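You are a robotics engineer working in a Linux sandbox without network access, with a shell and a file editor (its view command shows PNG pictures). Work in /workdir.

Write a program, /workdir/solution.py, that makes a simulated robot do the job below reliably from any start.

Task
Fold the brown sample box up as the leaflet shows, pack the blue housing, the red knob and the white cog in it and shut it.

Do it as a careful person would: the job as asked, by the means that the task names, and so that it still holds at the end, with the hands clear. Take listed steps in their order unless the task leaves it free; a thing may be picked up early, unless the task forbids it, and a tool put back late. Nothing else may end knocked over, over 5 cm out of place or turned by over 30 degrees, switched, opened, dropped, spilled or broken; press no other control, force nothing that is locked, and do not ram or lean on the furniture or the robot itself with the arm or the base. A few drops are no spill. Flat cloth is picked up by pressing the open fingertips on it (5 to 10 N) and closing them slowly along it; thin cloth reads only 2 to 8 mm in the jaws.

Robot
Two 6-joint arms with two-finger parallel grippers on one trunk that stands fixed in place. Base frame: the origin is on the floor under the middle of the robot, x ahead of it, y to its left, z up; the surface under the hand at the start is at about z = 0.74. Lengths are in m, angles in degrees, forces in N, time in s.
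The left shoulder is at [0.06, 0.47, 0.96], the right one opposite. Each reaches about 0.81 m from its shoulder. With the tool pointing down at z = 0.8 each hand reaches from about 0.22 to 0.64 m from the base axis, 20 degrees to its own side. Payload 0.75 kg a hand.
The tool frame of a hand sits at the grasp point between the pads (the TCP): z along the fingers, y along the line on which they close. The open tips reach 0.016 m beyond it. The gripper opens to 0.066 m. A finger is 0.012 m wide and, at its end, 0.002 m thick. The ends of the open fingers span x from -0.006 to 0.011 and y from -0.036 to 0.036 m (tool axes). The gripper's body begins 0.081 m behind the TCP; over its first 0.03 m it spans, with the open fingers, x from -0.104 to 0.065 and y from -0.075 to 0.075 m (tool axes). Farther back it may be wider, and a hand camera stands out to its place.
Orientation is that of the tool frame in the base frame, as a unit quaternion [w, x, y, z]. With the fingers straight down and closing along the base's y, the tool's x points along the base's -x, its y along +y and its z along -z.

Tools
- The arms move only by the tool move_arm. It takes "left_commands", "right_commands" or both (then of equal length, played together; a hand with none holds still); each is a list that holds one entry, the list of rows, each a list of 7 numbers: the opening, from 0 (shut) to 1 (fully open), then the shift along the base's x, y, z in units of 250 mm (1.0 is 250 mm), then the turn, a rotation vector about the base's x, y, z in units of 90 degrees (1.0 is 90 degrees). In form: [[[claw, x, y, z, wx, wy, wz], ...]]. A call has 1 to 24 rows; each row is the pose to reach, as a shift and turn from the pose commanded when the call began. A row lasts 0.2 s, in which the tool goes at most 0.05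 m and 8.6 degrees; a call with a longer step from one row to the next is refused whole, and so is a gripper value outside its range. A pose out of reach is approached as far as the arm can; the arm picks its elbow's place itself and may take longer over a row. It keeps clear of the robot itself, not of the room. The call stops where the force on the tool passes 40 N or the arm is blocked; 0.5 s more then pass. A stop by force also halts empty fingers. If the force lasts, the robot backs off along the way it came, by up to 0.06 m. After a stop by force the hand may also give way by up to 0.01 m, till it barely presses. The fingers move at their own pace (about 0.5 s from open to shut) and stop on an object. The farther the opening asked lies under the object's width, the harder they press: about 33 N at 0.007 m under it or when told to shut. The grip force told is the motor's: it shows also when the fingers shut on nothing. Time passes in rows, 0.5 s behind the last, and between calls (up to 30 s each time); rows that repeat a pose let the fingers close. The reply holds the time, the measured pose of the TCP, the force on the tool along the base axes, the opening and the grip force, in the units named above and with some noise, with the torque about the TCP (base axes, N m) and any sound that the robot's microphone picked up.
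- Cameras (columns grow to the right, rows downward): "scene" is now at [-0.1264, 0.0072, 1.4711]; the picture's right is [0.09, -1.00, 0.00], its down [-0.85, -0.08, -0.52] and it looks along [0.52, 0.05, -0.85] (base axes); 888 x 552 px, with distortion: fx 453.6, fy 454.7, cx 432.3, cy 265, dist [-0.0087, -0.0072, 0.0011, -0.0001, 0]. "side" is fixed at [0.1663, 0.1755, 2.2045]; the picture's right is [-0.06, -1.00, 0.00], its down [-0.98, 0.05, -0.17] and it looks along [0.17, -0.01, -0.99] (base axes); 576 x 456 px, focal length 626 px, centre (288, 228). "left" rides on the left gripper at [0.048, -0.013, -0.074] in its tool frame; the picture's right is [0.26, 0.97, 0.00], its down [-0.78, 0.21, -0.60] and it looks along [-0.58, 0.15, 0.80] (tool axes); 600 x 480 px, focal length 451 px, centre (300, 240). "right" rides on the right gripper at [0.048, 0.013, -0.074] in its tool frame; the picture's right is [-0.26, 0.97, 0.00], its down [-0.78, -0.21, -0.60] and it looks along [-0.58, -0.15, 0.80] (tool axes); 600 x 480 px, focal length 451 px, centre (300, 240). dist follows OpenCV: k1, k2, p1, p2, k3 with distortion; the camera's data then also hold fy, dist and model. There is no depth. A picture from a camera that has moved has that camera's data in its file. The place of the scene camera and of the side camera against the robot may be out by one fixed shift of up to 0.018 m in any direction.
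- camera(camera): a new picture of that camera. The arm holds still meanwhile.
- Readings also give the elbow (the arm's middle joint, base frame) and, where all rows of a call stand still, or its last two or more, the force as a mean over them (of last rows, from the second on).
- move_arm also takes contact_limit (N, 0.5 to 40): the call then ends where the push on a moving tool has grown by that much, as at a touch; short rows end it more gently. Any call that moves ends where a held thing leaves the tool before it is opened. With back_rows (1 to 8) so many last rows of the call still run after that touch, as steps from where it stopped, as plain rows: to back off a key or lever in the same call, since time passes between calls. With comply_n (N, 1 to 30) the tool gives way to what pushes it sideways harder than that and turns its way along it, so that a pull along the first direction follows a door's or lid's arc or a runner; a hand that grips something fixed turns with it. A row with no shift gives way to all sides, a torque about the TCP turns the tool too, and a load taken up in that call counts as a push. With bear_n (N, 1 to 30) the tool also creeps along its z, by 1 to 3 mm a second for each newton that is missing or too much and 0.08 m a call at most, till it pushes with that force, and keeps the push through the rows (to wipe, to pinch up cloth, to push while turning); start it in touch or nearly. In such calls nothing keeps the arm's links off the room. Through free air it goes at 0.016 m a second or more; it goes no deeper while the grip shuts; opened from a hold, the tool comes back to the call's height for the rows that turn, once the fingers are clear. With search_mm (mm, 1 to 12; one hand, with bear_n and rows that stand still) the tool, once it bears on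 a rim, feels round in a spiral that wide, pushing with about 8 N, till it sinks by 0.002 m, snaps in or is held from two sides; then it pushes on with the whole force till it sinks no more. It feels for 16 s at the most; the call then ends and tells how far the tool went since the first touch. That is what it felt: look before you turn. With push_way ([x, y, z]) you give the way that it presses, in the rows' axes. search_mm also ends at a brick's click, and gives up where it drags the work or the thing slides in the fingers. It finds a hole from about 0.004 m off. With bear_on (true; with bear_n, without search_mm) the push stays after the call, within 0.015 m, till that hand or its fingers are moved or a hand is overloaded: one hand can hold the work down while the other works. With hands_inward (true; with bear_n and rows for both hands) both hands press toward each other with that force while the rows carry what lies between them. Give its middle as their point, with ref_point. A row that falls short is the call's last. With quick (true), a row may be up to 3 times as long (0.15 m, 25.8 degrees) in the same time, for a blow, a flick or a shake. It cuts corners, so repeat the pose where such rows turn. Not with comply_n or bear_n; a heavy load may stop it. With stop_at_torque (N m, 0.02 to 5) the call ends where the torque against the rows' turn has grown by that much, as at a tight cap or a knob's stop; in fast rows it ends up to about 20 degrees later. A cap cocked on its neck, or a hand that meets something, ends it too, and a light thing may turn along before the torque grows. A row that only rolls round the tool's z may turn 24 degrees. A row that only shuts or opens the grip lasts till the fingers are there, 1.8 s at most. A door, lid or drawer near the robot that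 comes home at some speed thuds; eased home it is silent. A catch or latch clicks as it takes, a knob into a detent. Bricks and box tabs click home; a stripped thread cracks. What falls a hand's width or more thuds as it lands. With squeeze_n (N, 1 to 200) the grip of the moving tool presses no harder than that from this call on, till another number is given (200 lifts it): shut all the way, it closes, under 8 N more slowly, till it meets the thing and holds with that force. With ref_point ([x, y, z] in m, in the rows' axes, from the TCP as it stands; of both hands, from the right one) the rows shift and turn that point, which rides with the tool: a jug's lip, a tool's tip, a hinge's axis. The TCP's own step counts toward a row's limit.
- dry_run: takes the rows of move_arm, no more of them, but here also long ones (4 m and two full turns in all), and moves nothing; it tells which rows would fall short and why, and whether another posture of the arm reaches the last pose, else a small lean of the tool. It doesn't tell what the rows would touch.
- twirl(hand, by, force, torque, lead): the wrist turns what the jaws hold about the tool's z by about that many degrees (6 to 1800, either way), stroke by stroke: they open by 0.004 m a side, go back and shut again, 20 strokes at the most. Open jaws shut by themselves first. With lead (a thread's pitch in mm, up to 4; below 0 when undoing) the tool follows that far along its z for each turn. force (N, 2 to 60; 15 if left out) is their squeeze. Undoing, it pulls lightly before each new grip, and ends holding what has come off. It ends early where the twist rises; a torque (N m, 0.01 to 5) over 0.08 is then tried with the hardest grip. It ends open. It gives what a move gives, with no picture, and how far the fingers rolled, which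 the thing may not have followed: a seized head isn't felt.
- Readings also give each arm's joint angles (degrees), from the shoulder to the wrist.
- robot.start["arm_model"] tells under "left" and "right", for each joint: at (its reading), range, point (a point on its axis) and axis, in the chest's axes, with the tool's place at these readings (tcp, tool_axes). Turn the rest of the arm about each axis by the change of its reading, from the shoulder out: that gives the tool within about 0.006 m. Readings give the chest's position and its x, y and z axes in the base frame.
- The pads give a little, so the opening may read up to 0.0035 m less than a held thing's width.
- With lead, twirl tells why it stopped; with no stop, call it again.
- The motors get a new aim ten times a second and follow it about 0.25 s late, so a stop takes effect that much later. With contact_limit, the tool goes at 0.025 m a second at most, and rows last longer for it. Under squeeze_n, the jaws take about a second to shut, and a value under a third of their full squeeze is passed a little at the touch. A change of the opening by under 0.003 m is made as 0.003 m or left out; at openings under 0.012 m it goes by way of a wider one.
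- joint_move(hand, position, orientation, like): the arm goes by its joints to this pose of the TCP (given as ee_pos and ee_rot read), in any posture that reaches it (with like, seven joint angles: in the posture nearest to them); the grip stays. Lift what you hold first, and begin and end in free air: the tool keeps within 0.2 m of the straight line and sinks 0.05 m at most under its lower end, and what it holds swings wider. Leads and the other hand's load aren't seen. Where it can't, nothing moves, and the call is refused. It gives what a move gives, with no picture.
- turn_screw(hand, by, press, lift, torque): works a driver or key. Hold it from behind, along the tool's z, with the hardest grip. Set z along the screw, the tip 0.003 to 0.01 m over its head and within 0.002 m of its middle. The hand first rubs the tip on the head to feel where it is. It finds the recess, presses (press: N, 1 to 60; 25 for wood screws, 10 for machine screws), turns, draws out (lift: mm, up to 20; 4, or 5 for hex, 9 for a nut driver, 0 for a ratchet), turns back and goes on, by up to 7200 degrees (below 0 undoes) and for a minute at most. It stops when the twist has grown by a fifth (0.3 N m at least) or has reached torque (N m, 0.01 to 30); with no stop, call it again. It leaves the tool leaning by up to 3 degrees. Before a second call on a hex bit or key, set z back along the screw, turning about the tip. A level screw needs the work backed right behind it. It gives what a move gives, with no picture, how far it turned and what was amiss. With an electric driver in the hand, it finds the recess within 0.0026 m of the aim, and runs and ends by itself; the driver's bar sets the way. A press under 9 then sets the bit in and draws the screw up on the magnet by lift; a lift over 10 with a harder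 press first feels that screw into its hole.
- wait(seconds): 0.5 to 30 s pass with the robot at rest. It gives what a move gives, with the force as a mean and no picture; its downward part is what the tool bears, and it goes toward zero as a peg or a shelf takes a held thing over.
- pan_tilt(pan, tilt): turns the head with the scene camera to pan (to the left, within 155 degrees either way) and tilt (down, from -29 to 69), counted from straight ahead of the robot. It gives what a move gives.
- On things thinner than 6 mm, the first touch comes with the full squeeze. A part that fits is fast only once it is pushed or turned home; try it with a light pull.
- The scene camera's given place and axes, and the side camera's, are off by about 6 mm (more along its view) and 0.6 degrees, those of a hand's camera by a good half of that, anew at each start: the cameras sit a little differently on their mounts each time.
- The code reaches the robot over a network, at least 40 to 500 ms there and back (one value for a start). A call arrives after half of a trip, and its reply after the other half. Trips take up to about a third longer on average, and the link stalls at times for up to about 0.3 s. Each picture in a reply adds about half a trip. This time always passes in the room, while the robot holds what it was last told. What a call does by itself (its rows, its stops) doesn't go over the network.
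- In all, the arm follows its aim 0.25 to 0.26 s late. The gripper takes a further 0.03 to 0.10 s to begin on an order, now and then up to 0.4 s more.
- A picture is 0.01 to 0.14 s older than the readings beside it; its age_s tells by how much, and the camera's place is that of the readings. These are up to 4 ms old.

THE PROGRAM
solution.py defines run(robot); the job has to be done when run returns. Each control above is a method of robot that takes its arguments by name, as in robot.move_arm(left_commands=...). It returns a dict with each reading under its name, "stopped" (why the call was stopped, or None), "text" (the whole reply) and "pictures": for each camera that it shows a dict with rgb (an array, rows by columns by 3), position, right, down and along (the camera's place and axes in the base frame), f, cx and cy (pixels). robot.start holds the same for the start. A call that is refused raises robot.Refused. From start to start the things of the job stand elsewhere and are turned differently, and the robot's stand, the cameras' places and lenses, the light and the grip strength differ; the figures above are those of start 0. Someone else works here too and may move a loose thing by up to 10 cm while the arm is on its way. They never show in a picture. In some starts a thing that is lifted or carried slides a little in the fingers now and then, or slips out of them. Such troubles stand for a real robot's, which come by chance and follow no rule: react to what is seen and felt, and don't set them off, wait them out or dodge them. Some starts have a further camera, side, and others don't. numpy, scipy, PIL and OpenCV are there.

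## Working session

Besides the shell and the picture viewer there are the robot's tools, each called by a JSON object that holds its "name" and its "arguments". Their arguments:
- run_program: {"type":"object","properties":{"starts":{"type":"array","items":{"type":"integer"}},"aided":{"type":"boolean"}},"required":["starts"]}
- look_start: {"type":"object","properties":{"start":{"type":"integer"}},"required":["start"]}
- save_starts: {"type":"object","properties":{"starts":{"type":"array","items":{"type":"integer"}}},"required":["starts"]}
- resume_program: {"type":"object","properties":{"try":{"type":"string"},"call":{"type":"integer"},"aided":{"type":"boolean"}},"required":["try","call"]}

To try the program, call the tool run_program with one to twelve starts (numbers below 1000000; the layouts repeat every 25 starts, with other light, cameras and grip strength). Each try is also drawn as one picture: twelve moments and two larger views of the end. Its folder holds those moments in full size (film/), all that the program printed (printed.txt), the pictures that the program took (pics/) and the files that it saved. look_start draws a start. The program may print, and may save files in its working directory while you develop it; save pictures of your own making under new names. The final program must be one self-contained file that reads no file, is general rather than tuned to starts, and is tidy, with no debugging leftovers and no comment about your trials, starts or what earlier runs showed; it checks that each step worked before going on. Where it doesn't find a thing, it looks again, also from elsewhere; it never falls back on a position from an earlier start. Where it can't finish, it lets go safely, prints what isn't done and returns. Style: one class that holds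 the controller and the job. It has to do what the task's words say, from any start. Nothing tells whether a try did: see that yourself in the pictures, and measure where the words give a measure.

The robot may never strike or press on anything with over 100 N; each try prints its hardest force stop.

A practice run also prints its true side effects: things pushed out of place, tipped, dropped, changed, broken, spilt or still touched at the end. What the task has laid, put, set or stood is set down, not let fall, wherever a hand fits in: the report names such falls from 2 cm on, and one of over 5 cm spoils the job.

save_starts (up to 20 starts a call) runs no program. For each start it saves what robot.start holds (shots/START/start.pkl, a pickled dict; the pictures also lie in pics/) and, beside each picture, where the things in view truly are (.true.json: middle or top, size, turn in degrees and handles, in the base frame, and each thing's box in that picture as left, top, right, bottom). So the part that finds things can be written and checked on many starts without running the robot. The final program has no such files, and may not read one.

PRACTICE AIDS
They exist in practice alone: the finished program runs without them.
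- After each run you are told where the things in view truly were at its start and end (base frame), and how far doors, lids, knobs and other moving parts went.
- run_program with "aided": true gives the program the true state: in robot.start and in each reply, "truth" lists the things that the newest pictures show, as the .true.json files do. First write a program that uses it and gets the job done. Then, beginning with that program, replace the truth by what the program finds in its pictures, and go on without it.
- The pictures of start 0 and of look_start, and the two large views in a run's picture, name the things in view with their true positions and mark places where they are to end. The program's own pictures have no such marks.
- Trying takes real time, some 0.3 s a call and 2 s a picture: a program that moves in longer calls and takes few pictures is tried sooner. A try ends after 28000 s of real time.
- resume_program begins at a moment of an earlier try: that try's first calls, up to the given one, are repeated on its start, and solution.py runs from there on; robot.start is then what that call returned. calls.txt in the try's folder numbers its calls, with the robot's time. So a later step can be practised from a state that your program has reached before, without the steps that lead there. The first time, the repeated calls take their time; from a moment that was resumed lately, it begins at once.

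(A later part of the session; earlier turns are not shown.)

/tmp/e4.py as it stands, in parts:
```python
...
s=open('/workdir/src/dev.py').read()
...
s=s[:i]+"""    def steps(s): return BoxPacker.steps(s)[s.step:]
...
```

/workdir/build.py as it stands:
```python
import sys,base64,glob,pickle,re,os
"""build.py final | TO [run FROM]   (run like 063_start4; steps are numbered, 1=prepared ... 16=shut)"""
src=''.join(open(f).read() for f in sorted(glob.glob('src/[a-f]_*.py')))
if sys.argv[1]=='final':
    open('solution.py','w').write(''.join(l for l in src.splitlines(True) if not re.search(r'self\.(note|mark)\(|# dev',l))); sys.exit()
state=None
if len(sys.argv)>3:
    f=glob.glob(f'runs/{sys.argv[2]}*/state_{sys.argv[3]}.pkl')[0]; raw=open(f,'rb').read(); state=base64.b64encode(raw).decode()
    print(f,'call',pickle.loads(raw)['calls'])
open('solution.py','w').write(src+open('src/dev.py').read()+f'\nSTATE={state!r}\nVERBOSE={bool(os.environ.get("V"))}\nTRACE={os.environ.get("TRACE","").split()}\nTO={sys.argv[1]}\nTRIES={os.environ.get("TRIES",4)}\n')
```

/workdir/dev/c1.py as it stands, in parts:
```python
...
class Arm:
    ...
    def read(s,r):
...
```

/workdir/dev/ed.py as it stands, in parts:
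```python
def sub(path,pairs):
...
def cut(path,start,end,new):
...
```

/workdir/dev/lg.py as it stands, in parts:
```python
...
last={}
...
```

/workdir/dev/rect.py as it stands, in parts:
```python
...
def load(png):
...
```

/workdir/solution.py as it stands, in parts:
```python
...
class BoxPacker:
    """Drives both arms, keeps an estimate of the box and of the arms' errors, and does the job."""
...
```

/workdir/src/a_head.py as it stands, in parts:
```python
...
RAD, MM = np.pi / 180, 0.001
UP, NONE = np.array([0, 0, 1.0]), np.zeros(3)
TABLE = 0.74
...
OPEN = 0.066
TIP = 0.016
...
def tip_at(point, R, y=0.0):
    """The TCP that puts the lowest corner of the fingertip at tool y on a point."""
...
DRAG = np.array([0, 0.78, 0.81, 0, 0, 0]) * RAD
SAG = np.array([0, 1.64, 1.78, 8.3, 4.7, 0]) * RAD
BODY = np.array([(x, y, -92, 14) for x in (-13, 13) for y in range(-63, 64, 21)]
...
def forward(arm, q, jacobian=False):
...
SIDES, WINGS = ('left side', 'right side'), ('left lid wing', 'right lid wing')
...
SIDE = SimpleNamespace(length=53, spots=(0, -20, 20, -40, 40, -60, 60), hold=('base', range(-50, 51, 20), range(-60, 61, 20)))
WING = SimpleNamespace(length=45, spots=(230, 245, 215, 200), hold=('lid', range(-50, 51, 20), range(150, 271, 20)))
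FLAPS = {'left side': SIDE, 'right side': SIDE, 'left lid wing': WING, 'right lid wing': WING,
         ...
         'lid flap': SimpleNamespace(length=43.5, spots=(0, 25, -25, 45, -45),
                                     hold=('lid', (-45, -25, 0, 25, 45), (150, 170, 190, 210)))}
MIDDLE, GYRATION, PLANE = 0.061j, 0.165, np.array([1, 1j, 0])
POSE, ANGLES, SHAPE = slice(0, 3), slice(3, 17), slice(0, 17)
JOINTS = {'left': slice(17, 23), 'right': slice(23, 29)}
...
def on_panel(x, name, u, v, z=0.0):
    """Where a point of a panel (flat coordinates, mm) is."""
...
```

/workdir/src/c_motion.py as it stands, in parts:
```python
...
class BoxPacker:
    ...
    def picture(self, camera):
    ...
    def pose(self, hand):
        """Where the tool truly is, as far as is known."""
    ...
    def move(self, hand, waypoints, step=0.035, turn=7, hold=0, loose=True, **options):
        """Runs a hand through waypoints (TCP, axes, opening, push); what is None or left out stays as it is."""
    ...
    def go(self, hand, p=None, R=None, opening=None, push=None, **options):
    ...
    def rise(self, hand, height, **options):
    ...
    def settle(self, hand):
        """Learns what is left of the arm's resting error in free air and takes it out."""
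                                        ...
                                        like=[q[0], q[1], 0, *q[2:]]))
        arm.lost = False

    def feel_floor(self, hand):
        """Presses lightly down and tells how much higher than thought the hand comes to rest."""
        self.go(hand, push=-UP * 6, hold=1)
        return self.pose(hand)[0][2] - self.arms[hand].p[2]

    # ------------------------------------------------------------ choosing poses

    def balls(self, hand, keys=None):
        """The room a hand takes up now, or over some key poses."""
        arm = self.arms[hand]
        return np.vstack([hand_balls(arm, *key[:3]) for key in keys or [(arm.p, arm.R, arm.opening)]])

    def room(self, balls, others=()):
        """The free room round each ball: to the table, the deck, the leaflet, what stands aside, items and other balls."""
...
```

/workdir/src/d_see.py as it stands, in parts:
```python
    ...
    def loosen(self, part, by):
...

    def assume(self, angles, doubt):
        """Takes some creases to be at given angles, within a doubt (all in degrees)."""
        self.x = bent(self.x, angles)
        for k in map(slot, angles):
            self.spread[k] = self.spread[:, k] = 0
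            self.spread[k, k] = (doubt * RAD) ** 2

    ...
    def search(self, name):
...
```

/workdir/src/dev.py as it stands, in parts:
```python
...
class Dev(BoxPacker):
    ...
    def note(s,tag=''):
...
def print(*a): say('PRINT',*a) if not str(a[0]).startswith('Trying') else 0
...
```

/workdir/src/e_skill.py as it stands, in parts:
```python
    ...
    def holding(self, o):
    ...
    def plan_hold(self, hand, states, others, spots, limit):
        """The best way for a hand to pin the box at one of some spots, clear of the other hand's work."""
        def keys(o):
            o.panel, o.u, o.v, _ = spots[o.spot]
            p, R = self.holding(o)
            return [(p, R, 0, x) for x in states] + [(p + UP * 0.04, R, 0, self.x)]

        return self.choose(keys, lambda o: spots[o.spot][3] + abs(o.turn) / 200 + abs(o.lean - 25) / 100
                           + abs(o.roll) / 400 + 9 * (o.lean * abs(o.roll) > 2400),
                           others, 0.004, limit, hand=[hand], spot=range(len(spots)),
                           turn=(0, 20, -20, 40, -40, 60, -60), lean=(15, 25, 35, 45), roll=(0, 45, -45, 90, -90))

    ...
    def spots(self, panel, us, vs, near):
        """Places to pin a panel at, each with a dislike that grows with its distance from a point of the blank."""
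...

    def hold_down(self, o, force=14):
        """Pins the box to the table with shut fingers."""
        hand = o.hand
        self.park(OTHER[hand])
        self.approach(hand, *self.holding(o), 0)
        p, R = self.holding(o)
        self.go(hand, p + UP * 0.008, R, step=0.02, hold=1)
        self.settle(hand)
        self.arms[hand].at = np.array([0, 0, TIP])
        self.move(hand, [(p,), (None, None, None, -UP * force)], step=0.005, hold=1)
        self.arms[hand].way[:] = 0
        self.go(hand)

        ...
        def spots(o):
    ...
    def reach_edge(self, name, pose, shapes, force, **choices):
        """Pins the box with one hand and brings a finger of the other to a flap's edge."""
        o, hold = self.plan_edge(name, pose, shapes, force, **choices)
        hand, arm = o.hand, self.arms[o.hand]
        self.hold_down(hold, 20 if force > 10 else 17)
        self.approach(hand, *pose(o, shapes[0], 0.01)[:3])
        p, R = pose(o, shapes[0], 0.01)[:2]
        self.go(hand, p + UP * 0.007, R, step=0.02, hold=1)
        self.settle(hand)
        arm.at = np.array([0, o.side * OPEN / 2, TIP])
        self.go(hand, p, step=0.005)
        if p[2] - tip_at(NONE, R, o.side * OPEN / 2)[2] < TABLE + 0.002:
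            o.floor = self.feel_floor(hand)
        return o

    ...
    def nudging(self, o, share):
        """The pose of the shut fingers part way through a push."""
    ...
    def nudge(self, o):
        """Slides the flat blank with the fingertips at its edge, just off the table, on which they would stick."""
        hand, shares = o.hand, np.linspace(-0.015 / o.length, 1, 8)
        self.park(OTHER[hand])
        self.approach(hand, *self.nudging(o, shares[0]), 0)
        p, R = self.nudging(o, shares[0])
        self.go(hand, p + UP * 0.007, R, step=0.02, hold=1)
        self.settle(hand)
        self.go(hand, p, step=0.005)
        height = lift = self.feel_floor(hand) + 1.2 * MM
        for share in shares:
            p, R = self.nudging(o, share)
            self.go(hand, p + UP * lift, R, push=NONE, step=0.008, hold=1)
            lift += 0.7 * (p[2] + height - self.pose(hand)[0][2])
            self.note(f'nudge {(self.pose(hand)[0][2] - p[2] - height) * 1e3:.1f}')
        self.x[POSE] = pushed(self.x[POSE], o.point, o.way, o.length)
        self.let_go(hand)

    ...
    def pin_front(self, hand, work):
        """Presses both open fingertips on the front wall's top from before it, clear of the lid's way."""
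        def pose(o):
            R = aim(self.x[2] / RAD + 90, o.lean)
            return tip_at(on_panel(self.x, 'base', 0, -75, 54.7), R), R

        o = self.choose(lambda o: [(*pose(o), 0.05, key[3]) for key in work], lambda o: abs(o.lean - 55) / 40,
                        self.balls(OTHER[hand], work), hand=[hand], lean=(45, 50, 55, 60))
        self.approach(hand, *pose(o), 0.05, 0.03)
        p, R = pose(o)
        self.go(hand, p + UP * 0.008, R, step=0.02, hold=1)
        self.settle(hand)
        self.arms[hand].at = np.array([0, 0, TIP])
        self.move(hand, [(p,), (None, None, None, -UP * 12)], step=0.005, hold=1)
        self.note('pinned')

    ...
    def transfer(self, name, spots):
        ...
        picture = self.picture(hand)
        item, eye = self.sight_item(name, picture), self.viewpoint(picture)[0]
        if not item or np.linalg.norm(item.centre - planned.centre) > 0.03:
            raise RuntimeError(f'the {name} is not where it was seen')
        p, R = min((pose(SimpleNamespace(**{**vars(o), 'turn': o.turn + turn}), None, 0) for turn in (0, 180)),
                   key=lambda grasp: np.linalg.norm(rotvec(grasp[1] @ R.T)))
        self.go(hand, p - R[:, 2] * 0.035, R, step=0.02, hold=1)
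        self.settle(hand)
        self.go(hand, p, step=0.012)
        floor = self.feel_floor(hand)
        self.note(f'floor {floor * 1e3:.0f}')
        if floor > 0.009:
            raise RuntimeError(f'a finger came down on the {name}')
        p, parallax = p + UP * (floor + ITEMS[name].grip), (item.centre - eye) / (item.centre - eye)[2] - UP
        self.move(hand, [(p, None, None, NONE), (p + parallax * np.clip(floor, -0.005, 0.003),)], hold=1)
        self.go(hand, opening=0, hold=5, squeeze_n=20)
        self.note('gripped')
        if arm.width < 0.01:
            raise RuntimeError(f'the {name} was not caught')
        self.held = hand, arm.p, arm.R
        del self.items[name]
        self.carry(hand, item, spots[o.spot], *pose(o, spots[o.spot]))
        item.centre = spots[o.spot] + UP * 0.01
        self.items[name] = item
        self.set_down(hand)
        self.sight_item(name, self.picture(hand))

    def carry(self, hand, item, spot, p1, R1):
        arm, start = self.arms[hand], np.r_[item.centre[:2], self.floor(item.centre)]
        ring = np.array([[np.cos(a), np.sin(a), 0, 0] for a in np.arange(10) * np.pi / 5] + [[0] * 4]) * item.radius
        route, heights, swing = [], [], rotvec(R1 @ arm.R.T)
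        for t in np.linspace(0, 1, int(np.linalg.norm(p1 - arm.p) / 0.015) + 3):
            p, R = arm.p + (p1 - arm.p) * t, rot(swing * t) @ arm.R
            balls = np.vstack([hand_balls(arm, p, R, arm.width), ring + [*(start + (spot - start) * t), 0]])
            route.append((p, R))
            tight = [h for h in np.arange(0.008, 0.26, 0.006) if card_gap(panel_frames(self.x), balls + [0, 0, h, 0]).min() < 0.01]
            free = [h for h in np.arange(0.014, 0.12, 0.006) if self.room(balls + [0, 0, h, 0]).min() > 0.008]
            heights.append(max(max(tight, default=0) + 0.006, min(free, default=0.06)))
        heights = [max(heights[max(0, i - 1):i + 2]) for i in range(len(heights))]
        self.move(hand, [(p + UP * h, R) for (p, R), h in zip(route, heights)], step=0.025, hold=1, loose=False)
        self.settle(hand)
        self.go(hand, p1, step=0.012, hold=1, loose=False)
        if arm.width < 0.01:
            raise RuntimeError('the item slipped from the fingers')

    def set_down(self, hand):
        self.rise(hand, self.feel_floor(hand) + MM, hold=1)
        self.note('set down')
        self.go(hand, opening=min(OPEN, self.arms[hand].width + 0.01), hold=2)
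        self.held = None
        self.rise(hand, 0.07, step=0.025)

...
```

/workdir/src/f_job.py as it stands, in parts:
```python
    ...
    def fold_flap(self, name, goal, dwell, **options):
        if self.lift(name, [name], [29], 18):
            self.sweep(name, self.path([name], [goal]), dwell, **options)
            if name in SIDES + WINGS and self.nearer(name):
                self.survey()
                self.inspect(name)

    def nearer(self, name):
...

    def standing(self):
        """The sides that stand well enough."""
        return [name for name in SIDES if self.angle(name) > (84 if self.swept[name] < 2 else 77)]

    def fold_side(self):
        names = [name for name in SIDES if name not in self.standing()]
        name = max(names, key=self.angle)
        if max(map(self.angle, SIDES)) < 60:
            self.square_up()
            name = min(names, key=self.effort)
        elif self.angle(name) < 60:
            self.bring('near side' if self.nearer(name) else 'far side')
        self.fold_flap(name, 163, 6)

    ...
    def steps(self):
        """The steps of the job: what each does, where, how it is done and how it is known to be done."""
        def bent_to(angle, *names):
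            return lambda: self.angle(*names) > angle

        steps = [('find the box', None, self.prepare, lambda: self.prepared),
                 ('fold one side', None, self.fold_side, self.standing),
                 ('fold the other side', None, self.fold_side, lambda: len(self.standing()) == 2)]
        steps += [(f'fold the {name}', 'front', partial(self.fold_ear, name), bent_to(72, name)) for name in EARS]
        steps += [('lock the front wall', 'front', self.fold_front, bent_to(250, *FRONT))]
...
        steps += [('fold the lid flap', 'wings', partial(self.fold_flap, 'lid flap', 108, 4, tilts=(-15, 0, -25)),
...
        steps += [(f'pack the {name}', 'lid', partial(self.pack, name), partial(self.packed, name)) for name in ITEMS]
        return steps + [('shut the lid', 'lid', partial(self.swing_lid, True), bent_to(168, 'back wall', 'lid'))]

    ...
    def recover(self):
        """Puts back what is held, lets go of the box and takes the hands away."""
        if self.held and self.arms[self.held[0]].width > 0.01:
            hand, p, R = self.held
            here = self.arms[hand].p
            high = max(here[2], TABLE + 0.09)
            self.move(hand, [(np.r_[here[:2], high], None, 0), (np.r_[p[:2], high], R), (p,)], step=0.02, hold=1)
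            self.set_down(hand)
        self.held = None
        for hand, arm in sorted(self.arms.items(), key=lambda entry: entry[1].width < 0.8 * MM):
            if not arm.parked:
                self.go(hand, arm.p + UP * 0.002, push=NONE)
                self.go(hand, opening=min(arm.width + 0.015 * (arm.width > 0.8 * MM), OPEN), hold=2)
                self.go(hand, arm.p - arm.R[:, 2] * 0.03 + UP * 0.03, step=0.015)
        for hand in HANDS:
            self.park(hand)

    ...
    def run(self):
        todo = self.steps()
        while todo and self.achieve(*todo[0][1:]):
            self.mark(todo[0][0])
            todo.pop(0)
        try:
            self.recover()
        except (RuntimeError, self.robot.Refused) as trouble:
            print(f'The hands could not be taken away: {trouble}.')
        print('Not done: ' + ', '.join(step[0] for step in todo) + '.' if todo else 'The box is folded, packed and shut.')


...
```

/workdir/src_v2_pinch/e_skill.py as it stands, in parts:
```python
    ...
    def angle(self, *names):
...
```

View /workdir/v/m.png

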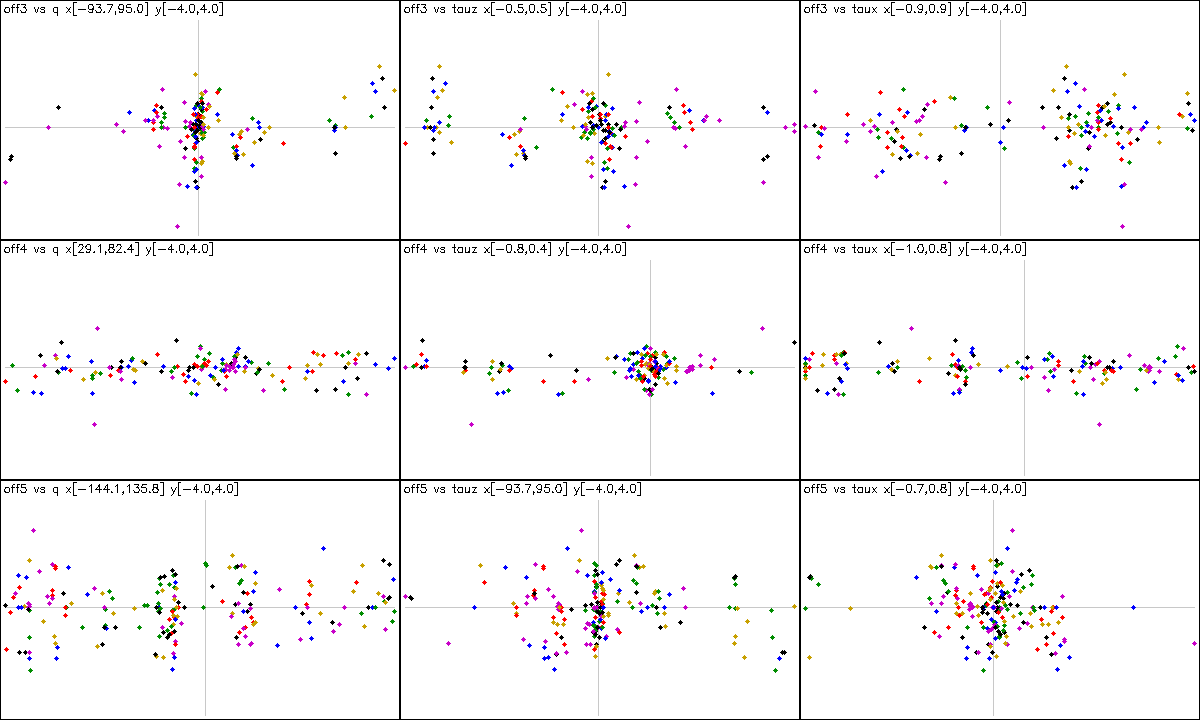

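```bash
cd /workdir && python3 - <<'EOF'
exec(open('/workdir/dev/data.py').read())
R=pickle.load(open('dev/fit074.pkl','rb')); D=180/np.pi
arm=SimpleNamespace(shoulder=np.zeros(3)); LL={}
for r in R:
    if r['run'] not in LL: LL[r['run']]={e['call']:e for e in pickle.load(open(r['run']+'/log.pkl','rb'))}
    L=LL[r['run']]; S=pickle.loads(L[r['call']]['state']); a=S['arms'][r['hand']]; r['way']=a.way
    qs=[np.array(L[c][r['hand']+'_joint angles'])[[0,1,3,4,5,6]]*[a.sign,1,1,a.sign,1,a.sign] for c in range(max(r['call']-25,1),r['call']) if r['hand']+'_joint angles' in L[c]]
    w=np.zeros(6)
    for u,v in zip(qs,qs[1:]): w=np.clip(w+(v-u),-1,1)
    r['big']=w
    J=forward(arm,r['q'],True); p,T=forward(arm,r['q']); r['tau']=J[3:].T@np.cross(T[:,2],-UP); r['tx']=J[3:].T@np.cross(T[:,0],-UP); r['ty']=J[3:].T@np.cross(T[:,1],-UP)*a.sign
for k,lim in ((0,.3),(1,.4),(2,.5),(3,.8),(4,.7),(5,1.)):
    G={}
    for r in R:
        if r['sdq'][k]*D<lim and r['n1']>14: G.setdefault((r['run'],r['hand']),[]).append(r)
    def col(f): return np.concatenate([np.array([f(r) for r in g])-np.mean([f(r) for r in g]) for g in G.values()])
    y=col(lambda r:r['off'][k]*D); out=f'q{k} n{len(y)} sd {y.std():.2f} means sd {np.std([np.mean([r["off"][k]*D for r in g]) for g in G.values()]):.2f}:'
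    for n,f in dict(way=lambda r:r['way'][k],big=lambda r:r['big'][k],tau=lambda r:np.tanh(10*r['tau'][k]),tx=lambda r:np.tanh(10*r['tx'][k]),sin5=lambda r:np.sin(r['q'][5]),cos5=lambda r:np.cos(r['q'][5])).items():
        x=col(f)
        if x.std()>1e-6: out+=f' {n} b={x@y/(x@x):.2f} r={np.corrcoef(x,y)[0,1]:.2f}'
    # per-arm dependence on the roll (a mount error would show so)
    res=[]
    for g in G.values():
        A=np.array([[1,np.sin(r['q'][5]),np.cos(r['q'][5])] for r in g]); b=np.array([r['off'][k]*D for r in g])
        if len(g)>6: res+=list((b-A@np.linalg.lstsq(A,b,rcond=None)[0])*np.sqrt(len(g)/(len(g)-3)))
    print(out,f'| per-arm roll fit sd {np.std(res):.2f}')
EOF
```

```text
q0 n124 sd 0.44 means sd 0.85: way b=-0.08 r=-0.14 big b=0.29 r=0.12 sin5 b=0.07 r=0.09 cos5 b=-0.09 r=-0.12 | per-arm roll fit sd 0.40
q1 n185 sd 0.39 means sd 0.27: way b=-0.01 r=-0.02 big b=-0.14 r=-0.22 tau b=-0.14 r=-0.17 tx b=-0.12 r=-0.24 sin5 b=-0.02 r=-0.03 cos5 b=-0.07 r=-0.11 | per-arm roll fit sd 0.41
q2 n68 sd 0.45 means sd 0.44: way b=0.07 r=0.13 big b=0.06 r=0.07 tau b=-0.25 r=-0.27 tx b=-0.21 r=-0.28 sin5 b=0.37 r=0.42 cos5 b=0.39 r=0.53 | per-arm roll fit sd 0.36
q3 n159 sd 0.86 means sd 2.25: way b=0.06 r=0.07 big b=-0.08 r=-0.07 tau b=0.02 r=0.01 tx b=0.06 r=0.07 sin5 b=-0.10 r=-0.06 cos5 b=0.07 r=0.05 | per-arm roll fit sd 0.75
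q4 n150 sd 0.45 means sd 1.18: way b=0.05 r=0.11 big b=0.02 r=0.03 tau b=0.15 r=0.19 tx b=-0.03 r=-0.06 sin5 b=-0.23 r=-0.36 cos5 b=0.07 r=0.08 | per-arm roll fit sd 0.42
q5 n195 sd 0.94 means sd 2.22: way b=0.03 r=0.03 big b=0.19 r=0.15 tx b=-0.32 r=-0.22 sin5 b=0.17 r=0.12 cos5 b=-0.14 r=-0.09 | per-arm roll fit sd 0.86
```

```bash
cd /workdir && grep -n "JOINTS\|feel_floor\|zeros(35)" src/*.py dev/fake.py dev/data.py | cut -c1-170; cat dev/fake.py | head -70
```

```text
src/a_head.py:224:JOINTS = {'left': slice(17, 23), 'right': slice(23, 29)}
src/c_motion.py:13:        self.x = np.zeros(35)
src/c_motion.py:49:        return forward(arm, arm.q + self.x[JOINTS[hand]])
src/c_motion.py:60:        q = inverse(arm, p, R) - self.x[JOINTS[hand]]
src/c_motion.py:139:    def feel_floor(self, hand):
src/d_see.py:24:        p, R = forward(arm, arm.q + x[JOINTS[picture['camera']]])
src/d_see.py:45:            self.loosen(JOINTS[camera], np.array([0.15, 0.2, 0.2, 0.3, 0.3, 0.3]) * RAD)
src/d_see.py:47:        free = [k for k in np.r_[SHAPE, JOINTS.get(camera, HEAD)] if self.spread[k, k] > 1e-7]
src/d_see.py:61:            arm.p, arm.R = forward(arm, arm.aim + x[JOINTS[hand]])
src/e_skill.py:116:            o.floor = self.feel_floor(hand)
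src/e_skill.py:319:        height = lift = self.feel_floor(hand) + 1.2 * MM
src/e_skill.py:577:        floor = self.feel_floor(hand)
src/e_skill.py:614:        self.rise(hand, self.feel_floor(hand) + MM, hold=1)
dev/data.py:15:    x=np.zeros(35); b=T['brown sample box']; x[:3]=[*b['centre'][:2],b['yaw']*RAD]
"""kinematic stand-in for the robot: checks that the code runs and shows what the planner picks"""
import sys,pickle,numpy as np,os,glob,time
from scipy.spatial.transform import Rotation as Ro
exec(open('/workdir/dev/data.py').read()); tx=true_x
exec(open('/workdir/src/dev.py').read()); STATE=None; VERBOSE=bool(os.environ.get('V')); TO=int(os.environ.get("TO",99)); TRIES=4; TRACE=[]
import builtins; say=print=builtins.print
class Fake:
    class Refused(Exception): pass
    def __init__(s,n):
        s.start=pickle.load(open('/workdir/shots/4/start.pkl','rb')); s.s=dict(s.start); s.s.pop('pictures'); s.rows=0
    def move_arm(s,**k):
        for h in HANDS:
            if h+'_commands' in k:
                rows=np.array(k[h+'_commands'][0]); s.rows+=len(rows); d=np.diff(np.vstack([np.zeros(7),rows]),axis=0)
                assert np.linalg.norm(d[:,1:4],axis=1).max()<=.2001 and len(rows)<=24
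                r=rows[-1]; s.s[h+'_ee_pos']=list(s.s[h+'_ee_pos']+r[1:4]*.25); q=s.s[h+'_ee_rot']
                q=(Ro.from_rotvec(r[4:]*np.pi/2)*Ro.from_quat([*q[1:],q[0]])).as_quat(); s.s[h+'_ee_rot']=[q[3],*q[:3]]; s.s[h+'_gripper_width']=max(r[0]*.066,.011)
        return dict(s.s,text='',stopped=None)
    def joint_move(s,hand,position,orientation,like): s.s[hand+'_ee_pos']=position; s.s[hand+'_ee_rot']=orientation; return dict(s.s,text='',stopped=None)
    def wait(s,**k): return dict(s.s,text='',stopped=None)
    pan_tilt=wait
STICTION*=0; DRAG*=0; SAG*=0; STIFFNESS=STIFFNESS*1e6
class Off(Dev):
    def look(s,*a,**k): return True
    def picture(s,c): return None
    def note(s,t=''): t.startswith('TROUBLE') and print(t,sys.exc_info()[1])
    def mark(s,t):
        s.step+=1; VERBOSE and print('==',t)
        if s.step>=TO: raise Stop()
    def sight_item(s,n,p): return s.items[n]
    def search(s,n): pass
    def survey(s,*a):
        for h in HANDS: s.park(h)
        e=s.expected
        if len(e)==3 and 'front wall' in e and e['front wall'][0]==40: s.x=bent(s.x,LOCKED)
        else: s.x=bent(s.x,{n:v[1] for n,v in e.items()})
        s.expected={}
    def transfer(s,n,spots):
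        c=s.items[n].centre.copy(); Dev.transfer(s,n,spots); len(spots)>1 and print('    moved',n,c[:2].round(2),s.items[n].centre[:2].round(2))
    def nudge(s,o): Dev.nudge(s,o); print("    nudge",o.hand,np.round(o.point*1e3),o.length,"lean",o.lean,"cost %.1f"%o.cost,s.x[:2].round(2),round(s.x[2]/RAD))
    def slide_box(s,n,g): Dev.slide_box(s,n,g); s.slides+=1
    def prepare(s):
        r=glob.glob(f'/workdir/runs/{"027" if s.n==4 else "062"}_start{s.n}')[0]; c,p,T,S,e=next(shots(r)); s.slides=0
        s.x[:3]=tx(T)[:3]; v=top_view(p,np.array(p['position']),camera_axes(p)); d=best_pose(v,np.r_[.5,0,s.x[2:]],[0])[:2]-s.x[:2]
        v=top_view(p,np.array(p['position'])-[*d,0],camera_axes(p)); s.table,s.leaflet=find_table(v),find_leaflet(v)
        for n in ITEMS: t=T[FULL[n]]; s.items[n]=SimpleNamespace(centre=np.array(t['centre']),yaw=t['yaw']*RAD,radius=ITEMS[n].radius)
        s.prepared=True; print('START',s.n,s.x[:2].round(2),round(s.x[2]/RAD),'front %.2f right %.2f'%(s.table.front,s.table.right),'leaf',s.leaflet[0][:2].round(2))
def make(n):
    j=Off(Fake(n)); j.n=n; return j
if __name__=='__main__':
  for n in sys.argv[1:]:
    j=make(int(n)); t=time.time()
    try: j.run()
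    except Stop as e: print('stop',j.step)
    print('   slides',j.slides,'rows',j.robot.r.rows*.2,f'cpu {time.time()-t:.0f}')
```

```bash
cd /workdir && cat > /tmp/e.py <<'EOF'
exec(open('/workdir/dev/ed.py').read())
sub('a_head.py',[("""JOINTS = {'left': slice(17, 23), 'right': slice(23, 29)}
HEAD = slice(29, 35)
""","""JOINTS = {'left': slice(17, 29), 'right': slice(29, 41)}
HEAD = slice(41, 47)


def offsets(x, hand):
    \"\"\"How far an arm's joints are from their readings: a steady part, and the play as it lies now.\"\"\"
    return x[JOINTS[hand]].reshape(2, 6).sum(0)
"""),
("""SAG = np.array(""","""OFFSET = np.array([0.6, 0.85, 0.85, 1.8, 1.7, 2.9]) * RAD
PLAY = np.array([0.22, 0.18, 0.18, 0.7, 0.38, 1.1]) * RAD
SAG = np.array(""")])
sub('c_motion.py',[("""        self.x = np.zeros(35)
        self.x[0] = 0.4
        self.spread = np.diag(np.r_[[1e-4] * 17, [0.01, 0.015, 0.015, 0.03, 0.03, 0.05] * 2,
                                    0.012, 0.012, 0.014, 0.01, 0.01, 0.01] ** 2)
""","""        self.x = np.r_[0.4, np.zeros(HEAD.stop - 1)]
        self.spread = np.diag(np.r_[[1e-4] * SHAPE.stop, OFFSET, PLAY, OFFSET, PLAY, 0.012, 0.012, 0.014, [0.01] * 3] ** 2)
"""),("self.x[JOINTS[hand]]","offsets(self.x, hand)")])
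cut('c_motion.py',"    def feel_floor(","    # ------------------------------------------------------------ choosing",'''    def feel_floor(self, hand, p):
        """Lowers a hand with a light push till it rests on something, and tells how much higher than p that is."""
        for height in 0.012, 0.006, 0, -0.005, -0.01:
            self.go(hand, p + UP * height, push=-UP * 6, step=0.006, hold=1)
            floor = self.pose(hand)[0][2] - p[2]
            if floor - height > (0.001 if height > 0 else -0.0035):
                break
        self.note(f'floor {floor * 1e3:.1f} at {height * 1e3:.0f} {hand}')
        return floor

    def touch_down(self, hand, p, R):
        self.go(hand, p + UP * 0.012, R, step=0.02, hold=1)
        self.settle(hand)
        return self.feel_floor(hand, p)

''')
sub('d_see.py',[("x[JOINTS[picture['camera']]]","offsets(x, picture['camera'])"),("x[JOINTS[hand]]","offsets(x, hand)"),
("self.loosen(JOINTS[camera], np.array([0.15, 0.2, 0.2, 0.3, 0.3, 0.3]) * RAD)","self.slacken(camera)"),
("    def assume(",'''    def slacken(self, hand):
        """Half forgets how the play in an arm's joints lay at the last picture."""
        play = np.arange(len(self.x))[JOINTS[hand]][6:]
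        self.x[play] /= 2
        self.spread[play] /= 2
        self.spread[:, play] /= 2
        self.loosen(JOINTS[hand], np.r_[0.15 * PLAY, 0.87 * PLAY])

    def assume(''')])
sub('e_skill.py',[("""        self.go(hand, p + UP * 0.008, R, step=0.02, hold=1)
        self.settle(hand)
        self.arms[hand].at = np.array([0, 0, TIP])
        self.move(hand, [(p,), (None, None, None, -UP * force)], step=0.005, hold=1)
        self.arms[hand].way[:] = 0
""","""        self.press(hand, p, R, force)
        self.arms[hand].way[:] = 0
"""),("""        p, R = self.holding(o)
        self.press(hand, p, R, force)""","""        self.press(hand, *self.holding(o), force)"""),
("    def hold_down(",'''    def press(self, hand, p, R, force):
        self.arms[hand].at = np.array([0, 0, TIP])
        self.go(hand, p + UP * self.touch_down(hand, p, R), push=-UP * force, hold=1)

    def hold_down('''),
("""        p, R = pose(o)
        self.go(hand, p + UP * 0.008, R, step=0.02, hold=1)
        self.settle(hand)
        self.arms[hand].at = np.array([0, 0, TIP])
        self.move(hand, [(p,), (None, None, None, -UP * 12)], step=0.005, hold=1)
""","""        self.press(hand, *pose(o), 12)
"""),
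("""        self.go(hand, p + UP * 0.007, R, step=0.02, hold=1)
        self.settle(hand)
        arm.at = np.array([0, o.side * OPEN / 2, TIP])
        self.go(hand, p, step=0.005)
        if p[2] - tip_at(NONE, R, o.side * OPEN / 2)[2] < TABLE + 0.002:
            o.floor = self.feel_floor(hand)
""","""        arm.at, height = np.array([0, o.side * OPEN / 2, TIP]), p[2] - tip_at(UP * TABLE, R, o.side * OPEN / 2)[2]
        if height < 0.02:
            o.floor = self.touch_down(hand, p - UP * height, R)
        else:
            self.go(hand, p, R, step=0.02, hold=1)
            self.settle(hand)
"""),
("""        p, R = self.nudging(o, shares[0])
        self.go(hand, p + UP * 0.007, R, step=0.02, hold=1)
        self.settle(hand)
        self.go(hand, p, step=0.005)
        height = lift = self.feel_floor(hand) + 1.2 * MM
""","""        height = lift = self.touch_down(hand, *self.nudging(o, shares[0])) + 1.2 * MM
"""),
("""        self.go(hand, p, step=0.012)
        floor = self.feel_floor(hand)
        self.note(f'floor {floor * 1e3:.0f}')
""","""        floor = self.feel_floor(hand, p)
"""),
("""        self.carry(hand, item, spots[o.spot], *pose(o, spots[o.spot]))
""","""        p, R = pose(o, spots[o.spot])
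        self.carry(hand, item, spots[o.spot], p, R)
"""),("self.set_down(hand)","self.set_down(hand, p)"),
("self.go(hand, p1, step=0.012, hold=1, loose=False)","self.go(hand, p1 + UP * 0.008, step=0.012, hold=1, loose=False)"),
("""    def set_down(self, hand):
        self.rise(hand, self.feel_floor(hand) + MM, hold=1)
""","""    def set_down(self, hand, p):
        self.go(hand, p + UP * (self.feel_floor(hand, p) + MM), push=NONE, hold=1)
""")])
sub('f_job.py',[("""(np.r_[p[:2], high], R), (p,)], step=0.02, hold=1)
            self.set_down(hand)""","""(np.r_[p[:2], high], R), (p + UP * 0.008,)], step=0.02, hold=1)
            self.set_down(hand, p)"""),("if name in SIDES + WINGS and self.nearer(name):","if name in SIDES + WINGS:")])
EOF
python3 /tmp/e.py && sed -i 's/zeros(35)/zeros(47)/' dev/data.py && grep -v "item\|nudge" runs/074_start31/notes.txt | awk -F'[][]' '{c=$2+0} (c>=735&&c<=790)||/lw=/' | cut -c1-170; python3 dev/ns.py 074_start25 70 100 | cut -c1-150
```

```text
[482] prised l:e-2,-0,-1 F-4,-3,15 w0 r:e-2,-1,1 F23,4,-5 w66 lw=30 @404,136,179 
[488] survey lw=10 @404,136,179 err -2,2,0.6  w0.01
[509] peak l:e-0,1,-0 F4,-6,15 w0 r:e-5,-1,-7 F6,2,7 w66 lw=172 @404,136,179 
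[516] survey lw=103 @404,136,179 err -2,2,0.6  w0.01
[532] at edge l:e-1,2,-0 F-9,13,7 w66 r:e2,1,1 F17,7,18 w0 lw=84 @404,136,179 
[735] gripped r:e2,0,1 F-5,1,1 w40 @383,29,-180 
[742] set down r:e2,2,3 F12,17,-8 w40 @383,29,-180 
[747] survey @383,29,-180 err -1,8,1.2 bw-9 lid+9 lw-7 rw+6 w0.01
== 15 [747] pack the cog
[754] pinned l:e-4,4,-10 F-0,1,6 w50 @383,29,-180 
[758] TROUBLE  row 5 (right):  40 N  <swing_lid> l:e0,0,0 F-0,2,-0 w50 r:e0,0,0 F8,9,3 w0 lid=40 lw=79 @384,30,-180 t11 
[770] survey bw=90 lid=18 fl=48 lw=83 @384,28,-180 err -0,9,1.0 bw-62 lid+11 fl-7 lw-5 rw+4 w0.01
[777] pinned l:e-0,3,-9 F1,2,8 w50 bw=40 @384,28,-180 
[781] lid l:e-0,3,-9 F-1,2,8 w50 r:e1,1,2 F-10,-12,4 w0 bw=90 lid=65 lw=87 @384,28,-180 
[73] survey rs=92 rfe=-32 rbe=-30 @429,12,21 err -1,5,-0.3  w0.04
== 2 [73] fold one side
[80] floor -3 r:e1,0,-3 F6,4,9 w66 @429,12,21
[82] gripped r:e1,0,1 F-10,-5,3 w0 @429,12,21
[82] TROUBLE the cog was not caught <fold_side bring make_room transfer> r:e1,0,1 F-10,-5,3 w0 @429,12,21
[87] survey @429,12,21 err -1,5,-0.3  w0.04
[94] floor -2 r:e-1,-1,-2 F-1,-2,9 w66 @429,12,21
[96] gripped r:e1,-1,1 F-8,-4,5 w41 @429,12,21
```

```bash
cd /workdir && python3 dev/lg.py 074_start31 516 542 right | cut -c1-120 | awk 'NR<12||/lw/'; grep -v "item\|nudge" runs/074_start31/notes.txt | awk -F'[][]' '{c=$2+0} (c>=533&&c<=640&&/survey/)' | cut -c1-120; grep -h "" runs/074_*/notes.txt | grep -c pinned; grep -h pinned runs/07[14]_*/notes.txt | cut -d' ' -f3,4 | tr '\n' ' '
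```

```text
516 scene rs=89.8 lw=102.7 lbe=85.7 rfe=89.6 rbe=83.9 fw=89.6 wt=79.2 iw=99.9 ls=90.0 lfe=89.6 @404,136,179 
517 [454.2, -81.2, 795.7] F[-12, -9, 3] w0.0 g26  @404,136,179 
518 [456.7, -84.1, 794.9] F[-14, -8, 3] w0.0 g26  @404,136,179 
519 [456.6, -83.9, 795.0] F[-2, -2, 3] w0.0 g26  @404,136,179 
520 right  @404,136,179 
521 [455.7, -83.0, 763.1] F[-7, -6, 6] w0.0 g26 lw=91.5 @404,136,179 
522 [457.2, -82.6, 756.0] F[-3, -4, 26] w0.0 g26 lw=84.2 @404,136,179 
523 [457.1, -82.6, 756.0] F[7, 5, 18] w0.0 g26  @404,136,179 
524 [457.1, -82.6, 756.1] F[7, 6, 17] w0.0 g26  @404,136,179 
525 left  @404,136,179 
526 [457.1, -82.6, 756.1] F[8, 6, 16] w0.0 g25  @404,136,179 
[540] survey rw=29 @404,136,179 err -2,1,0.5 lbe+4 lw+14 w0.01
[570] survey rw=99 @404,136,179 err -2,2,0.6 lbe+4 w0.01
[576] survey @404,136,179 err -2,1,0.4  w0.01
[602] survey fl=26 @404,136,180 err -2,2,-0.3 lbe+4 w0.01
[625] survey fl=55 @404,136,180 err -2,2,-0.3  w0.01
[635] survey @381,30,-179 err -1,2,-0.1  w0.01
10
r:e-1,-0,-1 F-2,-2,15 r:e-1,1,-1 F-4,-4,15 r:e-1,0,-2 F-3,-2,13 l:e-1,1,-3 F-4,4,16 r:e-0,-1,-2 F-5,-4,17 r:e1,-1,-3 F-5,-4,15 l:e-1,-1,0 F-4,2,15 r:e-2,1,-1 F-3,-2,12 r:e1,-0,-1 F-6,-3,17 l:e2,1,-3 F-4,3,15 r:e-1,-1,-3 F-5,-3,16 l:e-4,4,-10 F-0,1,6 l:e-0,3,-9 F1,2,8 r:e1,-0,-2 F-1,-2,16 r:e-1,-1,-2 F-0,1,14 r:e-0,-3,-3 F-5,-3,15 r:e-2,-0,-2 F-4,-3,14 
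```

```bash
cd /workdir && python3 dev/lg.py 074_start31 540 760 right | grep "lw=\|lid=\|bw=\|lbe=\|^75" | cut -c1-170; python3 dev/tx.py 074_start31 right 758 | cut -c1-300; for r in runs/074_*; do echo -n "$(basename $r) "; python3 - $r <<'EOF'
import pickle,sys,re
L=pickle.load(open(sys.argv[1]+'/log.pkl','rb')); m=re.search(r'== 15 \[(\d+)',open(sys.argv[1]+'/notes.txt').read())
if m:
    T=[e for e in L if e['call']==int(m[1])][0]['T']; print({k:round(T['brown sample box '+n]['now']) for k,n in dict(bw='back wall',lid='lid',fl='lid flap',lw='left lid wing',rw='right lid wing',lbe='left back ear',rbe='right back ear').items()})
else: print()
EOF
done
```

```text
540 scene rs=89.8 lw=84.2 lbe=85.7 rfe=89.6 rbe=83.9 fw=89.6 wt=79.2 iw=99.9 ls=90.0 rw=28.7 lfe=89.6 @404,136,179 
650 [366.5, -125.2, 962.1] F[-10, -15, -3] w2.2 g17 lid=12.7 fl=39.2 @384,32,-180 
651 [366.6, -125.4, 962.2] F[-9, -15, -4] w2.2 g18 lid=11.2 @384,32,-180 
652 [364.5, -246.4, 867.5] F[7, 4, -1] w2.2 g17 lid=0.5 fl=46.6 @383,30,-180 
653 [364.6, -246.7, 867.1] F[2, 2, 1] w30.0 g0 lid=-0.3 @383,30,-180 
654 [364.7, -259.7, 916.0] F[0, 0, -7] w30.0 g0 lbe=87.5 @383,30,-180 
655 [310.7, -453.4, 989.3] F[10, 1, 0] w30.0 g0 rbe=87.1 bw=22.8 @383,30,-180 
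670 [387.6, -24.0, 920.5] F[-8, -9, 1] w0.0 g25 lid=18.9 @383,29,-180 1
673 [383.4, -188.0, 888.2] F[3, 0, 4] w0.0 g25 lid=7.3 @383,29,-180 
676 [309.7, -452.4, 987.7] F[10, 2, 1] w0.0 g25 bw=42.8 @383,29,-180 
750 [308.8, -452.3, 987.0] F[1, 0, 6] w50.3 g0  @383,29,-180 
751 left  @383,29,-180 
752 [308.8, -452.3, 987.0] F[0, 0, 5] w50.3 g0  @383,29,-180 
753 [308.8, -452.3, 987.0] F[1, 1, 5] w50.3 g0  @383,29,-180 
754 [308.8, -452.3, 987.0] F[1, 1, 6] w50.3 g0  @383,29,-180 
755 [379.4, -263.6, 857.7] F[0, -1, 4] w0.0 g26  @383,29,-180 
756 [379.8, -204.3, 857.5] F[-7, -4, 4] w0.0 g26  @383,29,-180 
757 [386.7, 22.0, 903.4] F[-10, -14, 7] w0.0 g26 fw=90.5 lid=39.7 @383,29,-180 2
758 [390.9, 47.2, 913.8] F[8, 9, 3] w0.4 g1 lw=79.4 fw=89.6 ls=88.5 @384,30,-180 11
759 [391.0, 46.9, 913.6] F[9, 9, 2] w0.4 g1  @384,30,-180 11
758 ee_pos: [0.3909, 0.0472, 0.9138] | force: [7.8, 8.9, 2.7] | joint angles: [49.1, 34.6, 0.0, 79.2, 47.7, 36.9, -69.4] | stopped in row 5 (right hand): the force on the tool passed its limit at 40 N 
074_start25 {'bw': 41, 'lid': 5, 'fl': 51, 'lw': 101, 'rw': 102, 'lbe': 87, 'rbe': 88}
074_start26 {'bw': 41, 'lid': 7, 'fl': 51, 'lw': 102, 'rw': 100, 'lbe': 86, 'rbe': 86}
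074_start27 {'bw': 42, 'lid': 6, 'fl': 47, 'lw': 95, 'rw': 97, 'lbe': 88, 'rbe': 86}
074_start28 
074_start29 {'bw': 41, 'lid': 5, 'fl': 49, 'lw': 96, 'rw': 102, 'lbe': 86, 'rbe': 88}
074_start31 {'bw': 43, 'lid': 7, 'fl': 46, 'lw': 84, 'rw': 99, 'lbe': 88, 'rbe': 87}
074_start33 {'bw': 41, 'lid': 6, 'fl': 49, 'lw': 98, 'rw': 102, 'lbe': 86, 'rbe': 87}
074_start35 {'bw': 39, 'lid': 5, 'fl': 52, 'lw': 96, 'rw': 102, 'lbe': 86, 'rbe': 87}
074_start36 {'bw': 42, 'lid': 6, 'fl': 48, 'lw': 97, 'rw': 102, 'lbe': 86, 'rbe': 87}
074_start37 {'bw': 40, 'lid': 4, 'fl': 50, 'lw': 102, 'rw': 102, 'lbe': 86, 'rbe': 88}
```

```bash
cd /workdir && python3 - <<'EOF'
import pickle,glob,numpy as np
for r in sorted(glob.glob('runs/07[14]_*')):
    L=pickle.load(open(r+'/log.pkl','rb')); last={}; out=[]
    held=False
    for e in L:
        for n in ('blue housing','red knob','white cog','brown sample box'):
            t=e['T'].get(n)
            if not t: continue
            c=np.array(t['centre'])
            if n in last and np.linalg.norm(c-last[n][0])>.006:
                w=[max(x.get('left_finger_force',0),x.get('right_finger_force',0)) for x in L if last[n][1]<=x['call']<=e['call'] and any(0.02<x.get(h+'_gripper_width',0)<0.05 or (n[:2]=='br' and x.get(h+'_gripper_width',1)<0.012) for h in('left','right'))]
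                if max(w,default=0)<5: out.append(f"{e['call']} {n} {(last[n][0][:2]*1e3).round()}->{(c[:2]*1e3).round()}")
            if n not in last or np.linalg.norm(c-last[n][0])>.006 or e['cams'].get('scene'): last[n]=(c,e['call'])
    if out: print(r[5:],out)
EOF
```

```text
071_start10 ['670 red knob [ 674. -167.]->[ 683. -165.]', '687 red knob [ 683. -165.]->[ 692. -159.]', '703 red knob [ 692. -159.]->[ 708. -151.]', '723 red knob [ 708. -151.]->[ 713. -144.]']
074_start25 ['77 white cog [ 512. -243.]->[ 450. -242.]', '78 white cog [ 450. -242.]->[ 430. -242.]']
074_start27 ['955 blue housing [376.   1.]->[373.  13.]', '955 red knob [339.  53.]->[337.  67.]', '955 white cog [426.  62.]->[423.  73.]']
074_start31 ['758 blue housing [379.  -2.]->[380.   2.]', '758 red knob [343.  57.]->[344.  60.]', '758 white cog [428.  60.]->[429.  63.]', '764 blue housing [380.   2.]->[380.  -2.]', '764 red knob [344.  60.]->[344.  57.]', '764 white cog [429.  63.]->[429.  60.]', '764 brown sample box [384.  30.]->[384.  28.]']
```

```bash
cd /workdir && cat > /tmp/e.py <<'EOF'
exec(open('/workdir/dev/ed.py').read())
sub('a_head.py',[("hold=('lid', range(-50, 51, 20), range(150, 271, 20))","hold=('lid', range(-40, 41, 16), range(150, 271, 20))"),
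("hold=('lid', (-45, -25, 0, 25, 45),","hold=('lid', (-38, -20, 0, 20, 38),")])
sub('e_skill.py',[("others, 0.004, limit","others, 0.002, limit"),("on_panel(self.x, 'base', 0, -75, 54.7)","on_panel(self.x, 'base', 0, -71, 53.5)")])
sub('f_job.py',[('''    def standing(self):
        """The sides that stand well enough."""
        return [name for name in SIDES if self.angle(name) > (84 if self.swept[name] < 2 else 77)]
''','''    def upright(self, name):
        """Whether a side or a wing stands well enough; after two folds a little less will do."""
        return self.angle(name) > (84 if name in SIDES else 89) - 7 * (self.swept[name] > 1)
'''),("if name not in self.standing()]","if not self.upright(name)]"),
("self.fold_side, self.standing)","self.fold_side, lambda: any(map(self.upright, SIDES)))"),
("lambda: len(self.standing()) == 2","lambda: all(map(self.upright, SIDES))"),
("""        steps += [(f'fold the {name}', 'wings', partial(self.fold_flap, name, 155, 6), bent_to(82, name)) for name in WINGS]
        steps += [('fold the lid flap', 'wings', partial(self.fold_flap, 'lid flap', 108, 4, tilts=(-15, 0, -25)),
                   bent_to(36, 'lid flap')),
                  ('raise the back wall', 'lid', partial(self.swing_lid, False), bent_to(38, 'back wall', 'lid'))]
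""","""        wings = [(f'fold the {name}', 'wings', partial(self.fold_flap, name, 155, 6), partial(self.upright, name))
                 for name in WINGS]
        flap = ('fold the lid flap', 'wings', partial(self.fold_flap, 'lid flap', 108, 4, tilts=(-15, 0, -25)),
                bent_to(36, 'lid flap'))
        steps += [*wings, flap, *wings]
        steps += [('raise the back wall', 'lid', partial(self.swing_lid, False), bent_to(38, 'back wall', 'lid'))]
"""),("', '.join(step[0] for step in todo)","', '.join(dict.fromkeys(step[0] for step in todo))")])
EOF
python3 /tmp/e.py && TRIES=8 python3 build.py 99 && python3 -c "
import solution,pickle
class R:
    start=pickle.load(open('shots/4/start.pkl','rb'))
    class Refused(Exception): pass
j=solution.BoxPacker(R); print(j.x.shape,j.spread.shape,[s[0] for s in j.steps()][8:]); j.slacken('left'); print(j.pose('left')[0])"
```

```text
(47,) (47, 47) ['fold the left lid wing', 'fold the right lid wing', 'fold the lid flap', 'fold the left lid wing', 'fold the right lid wing', 'raise the back wall', 'pack the housing', 'pack the knob', 'pack the cog', 'shut the lid']
[0.33 0.11 0.98]
```

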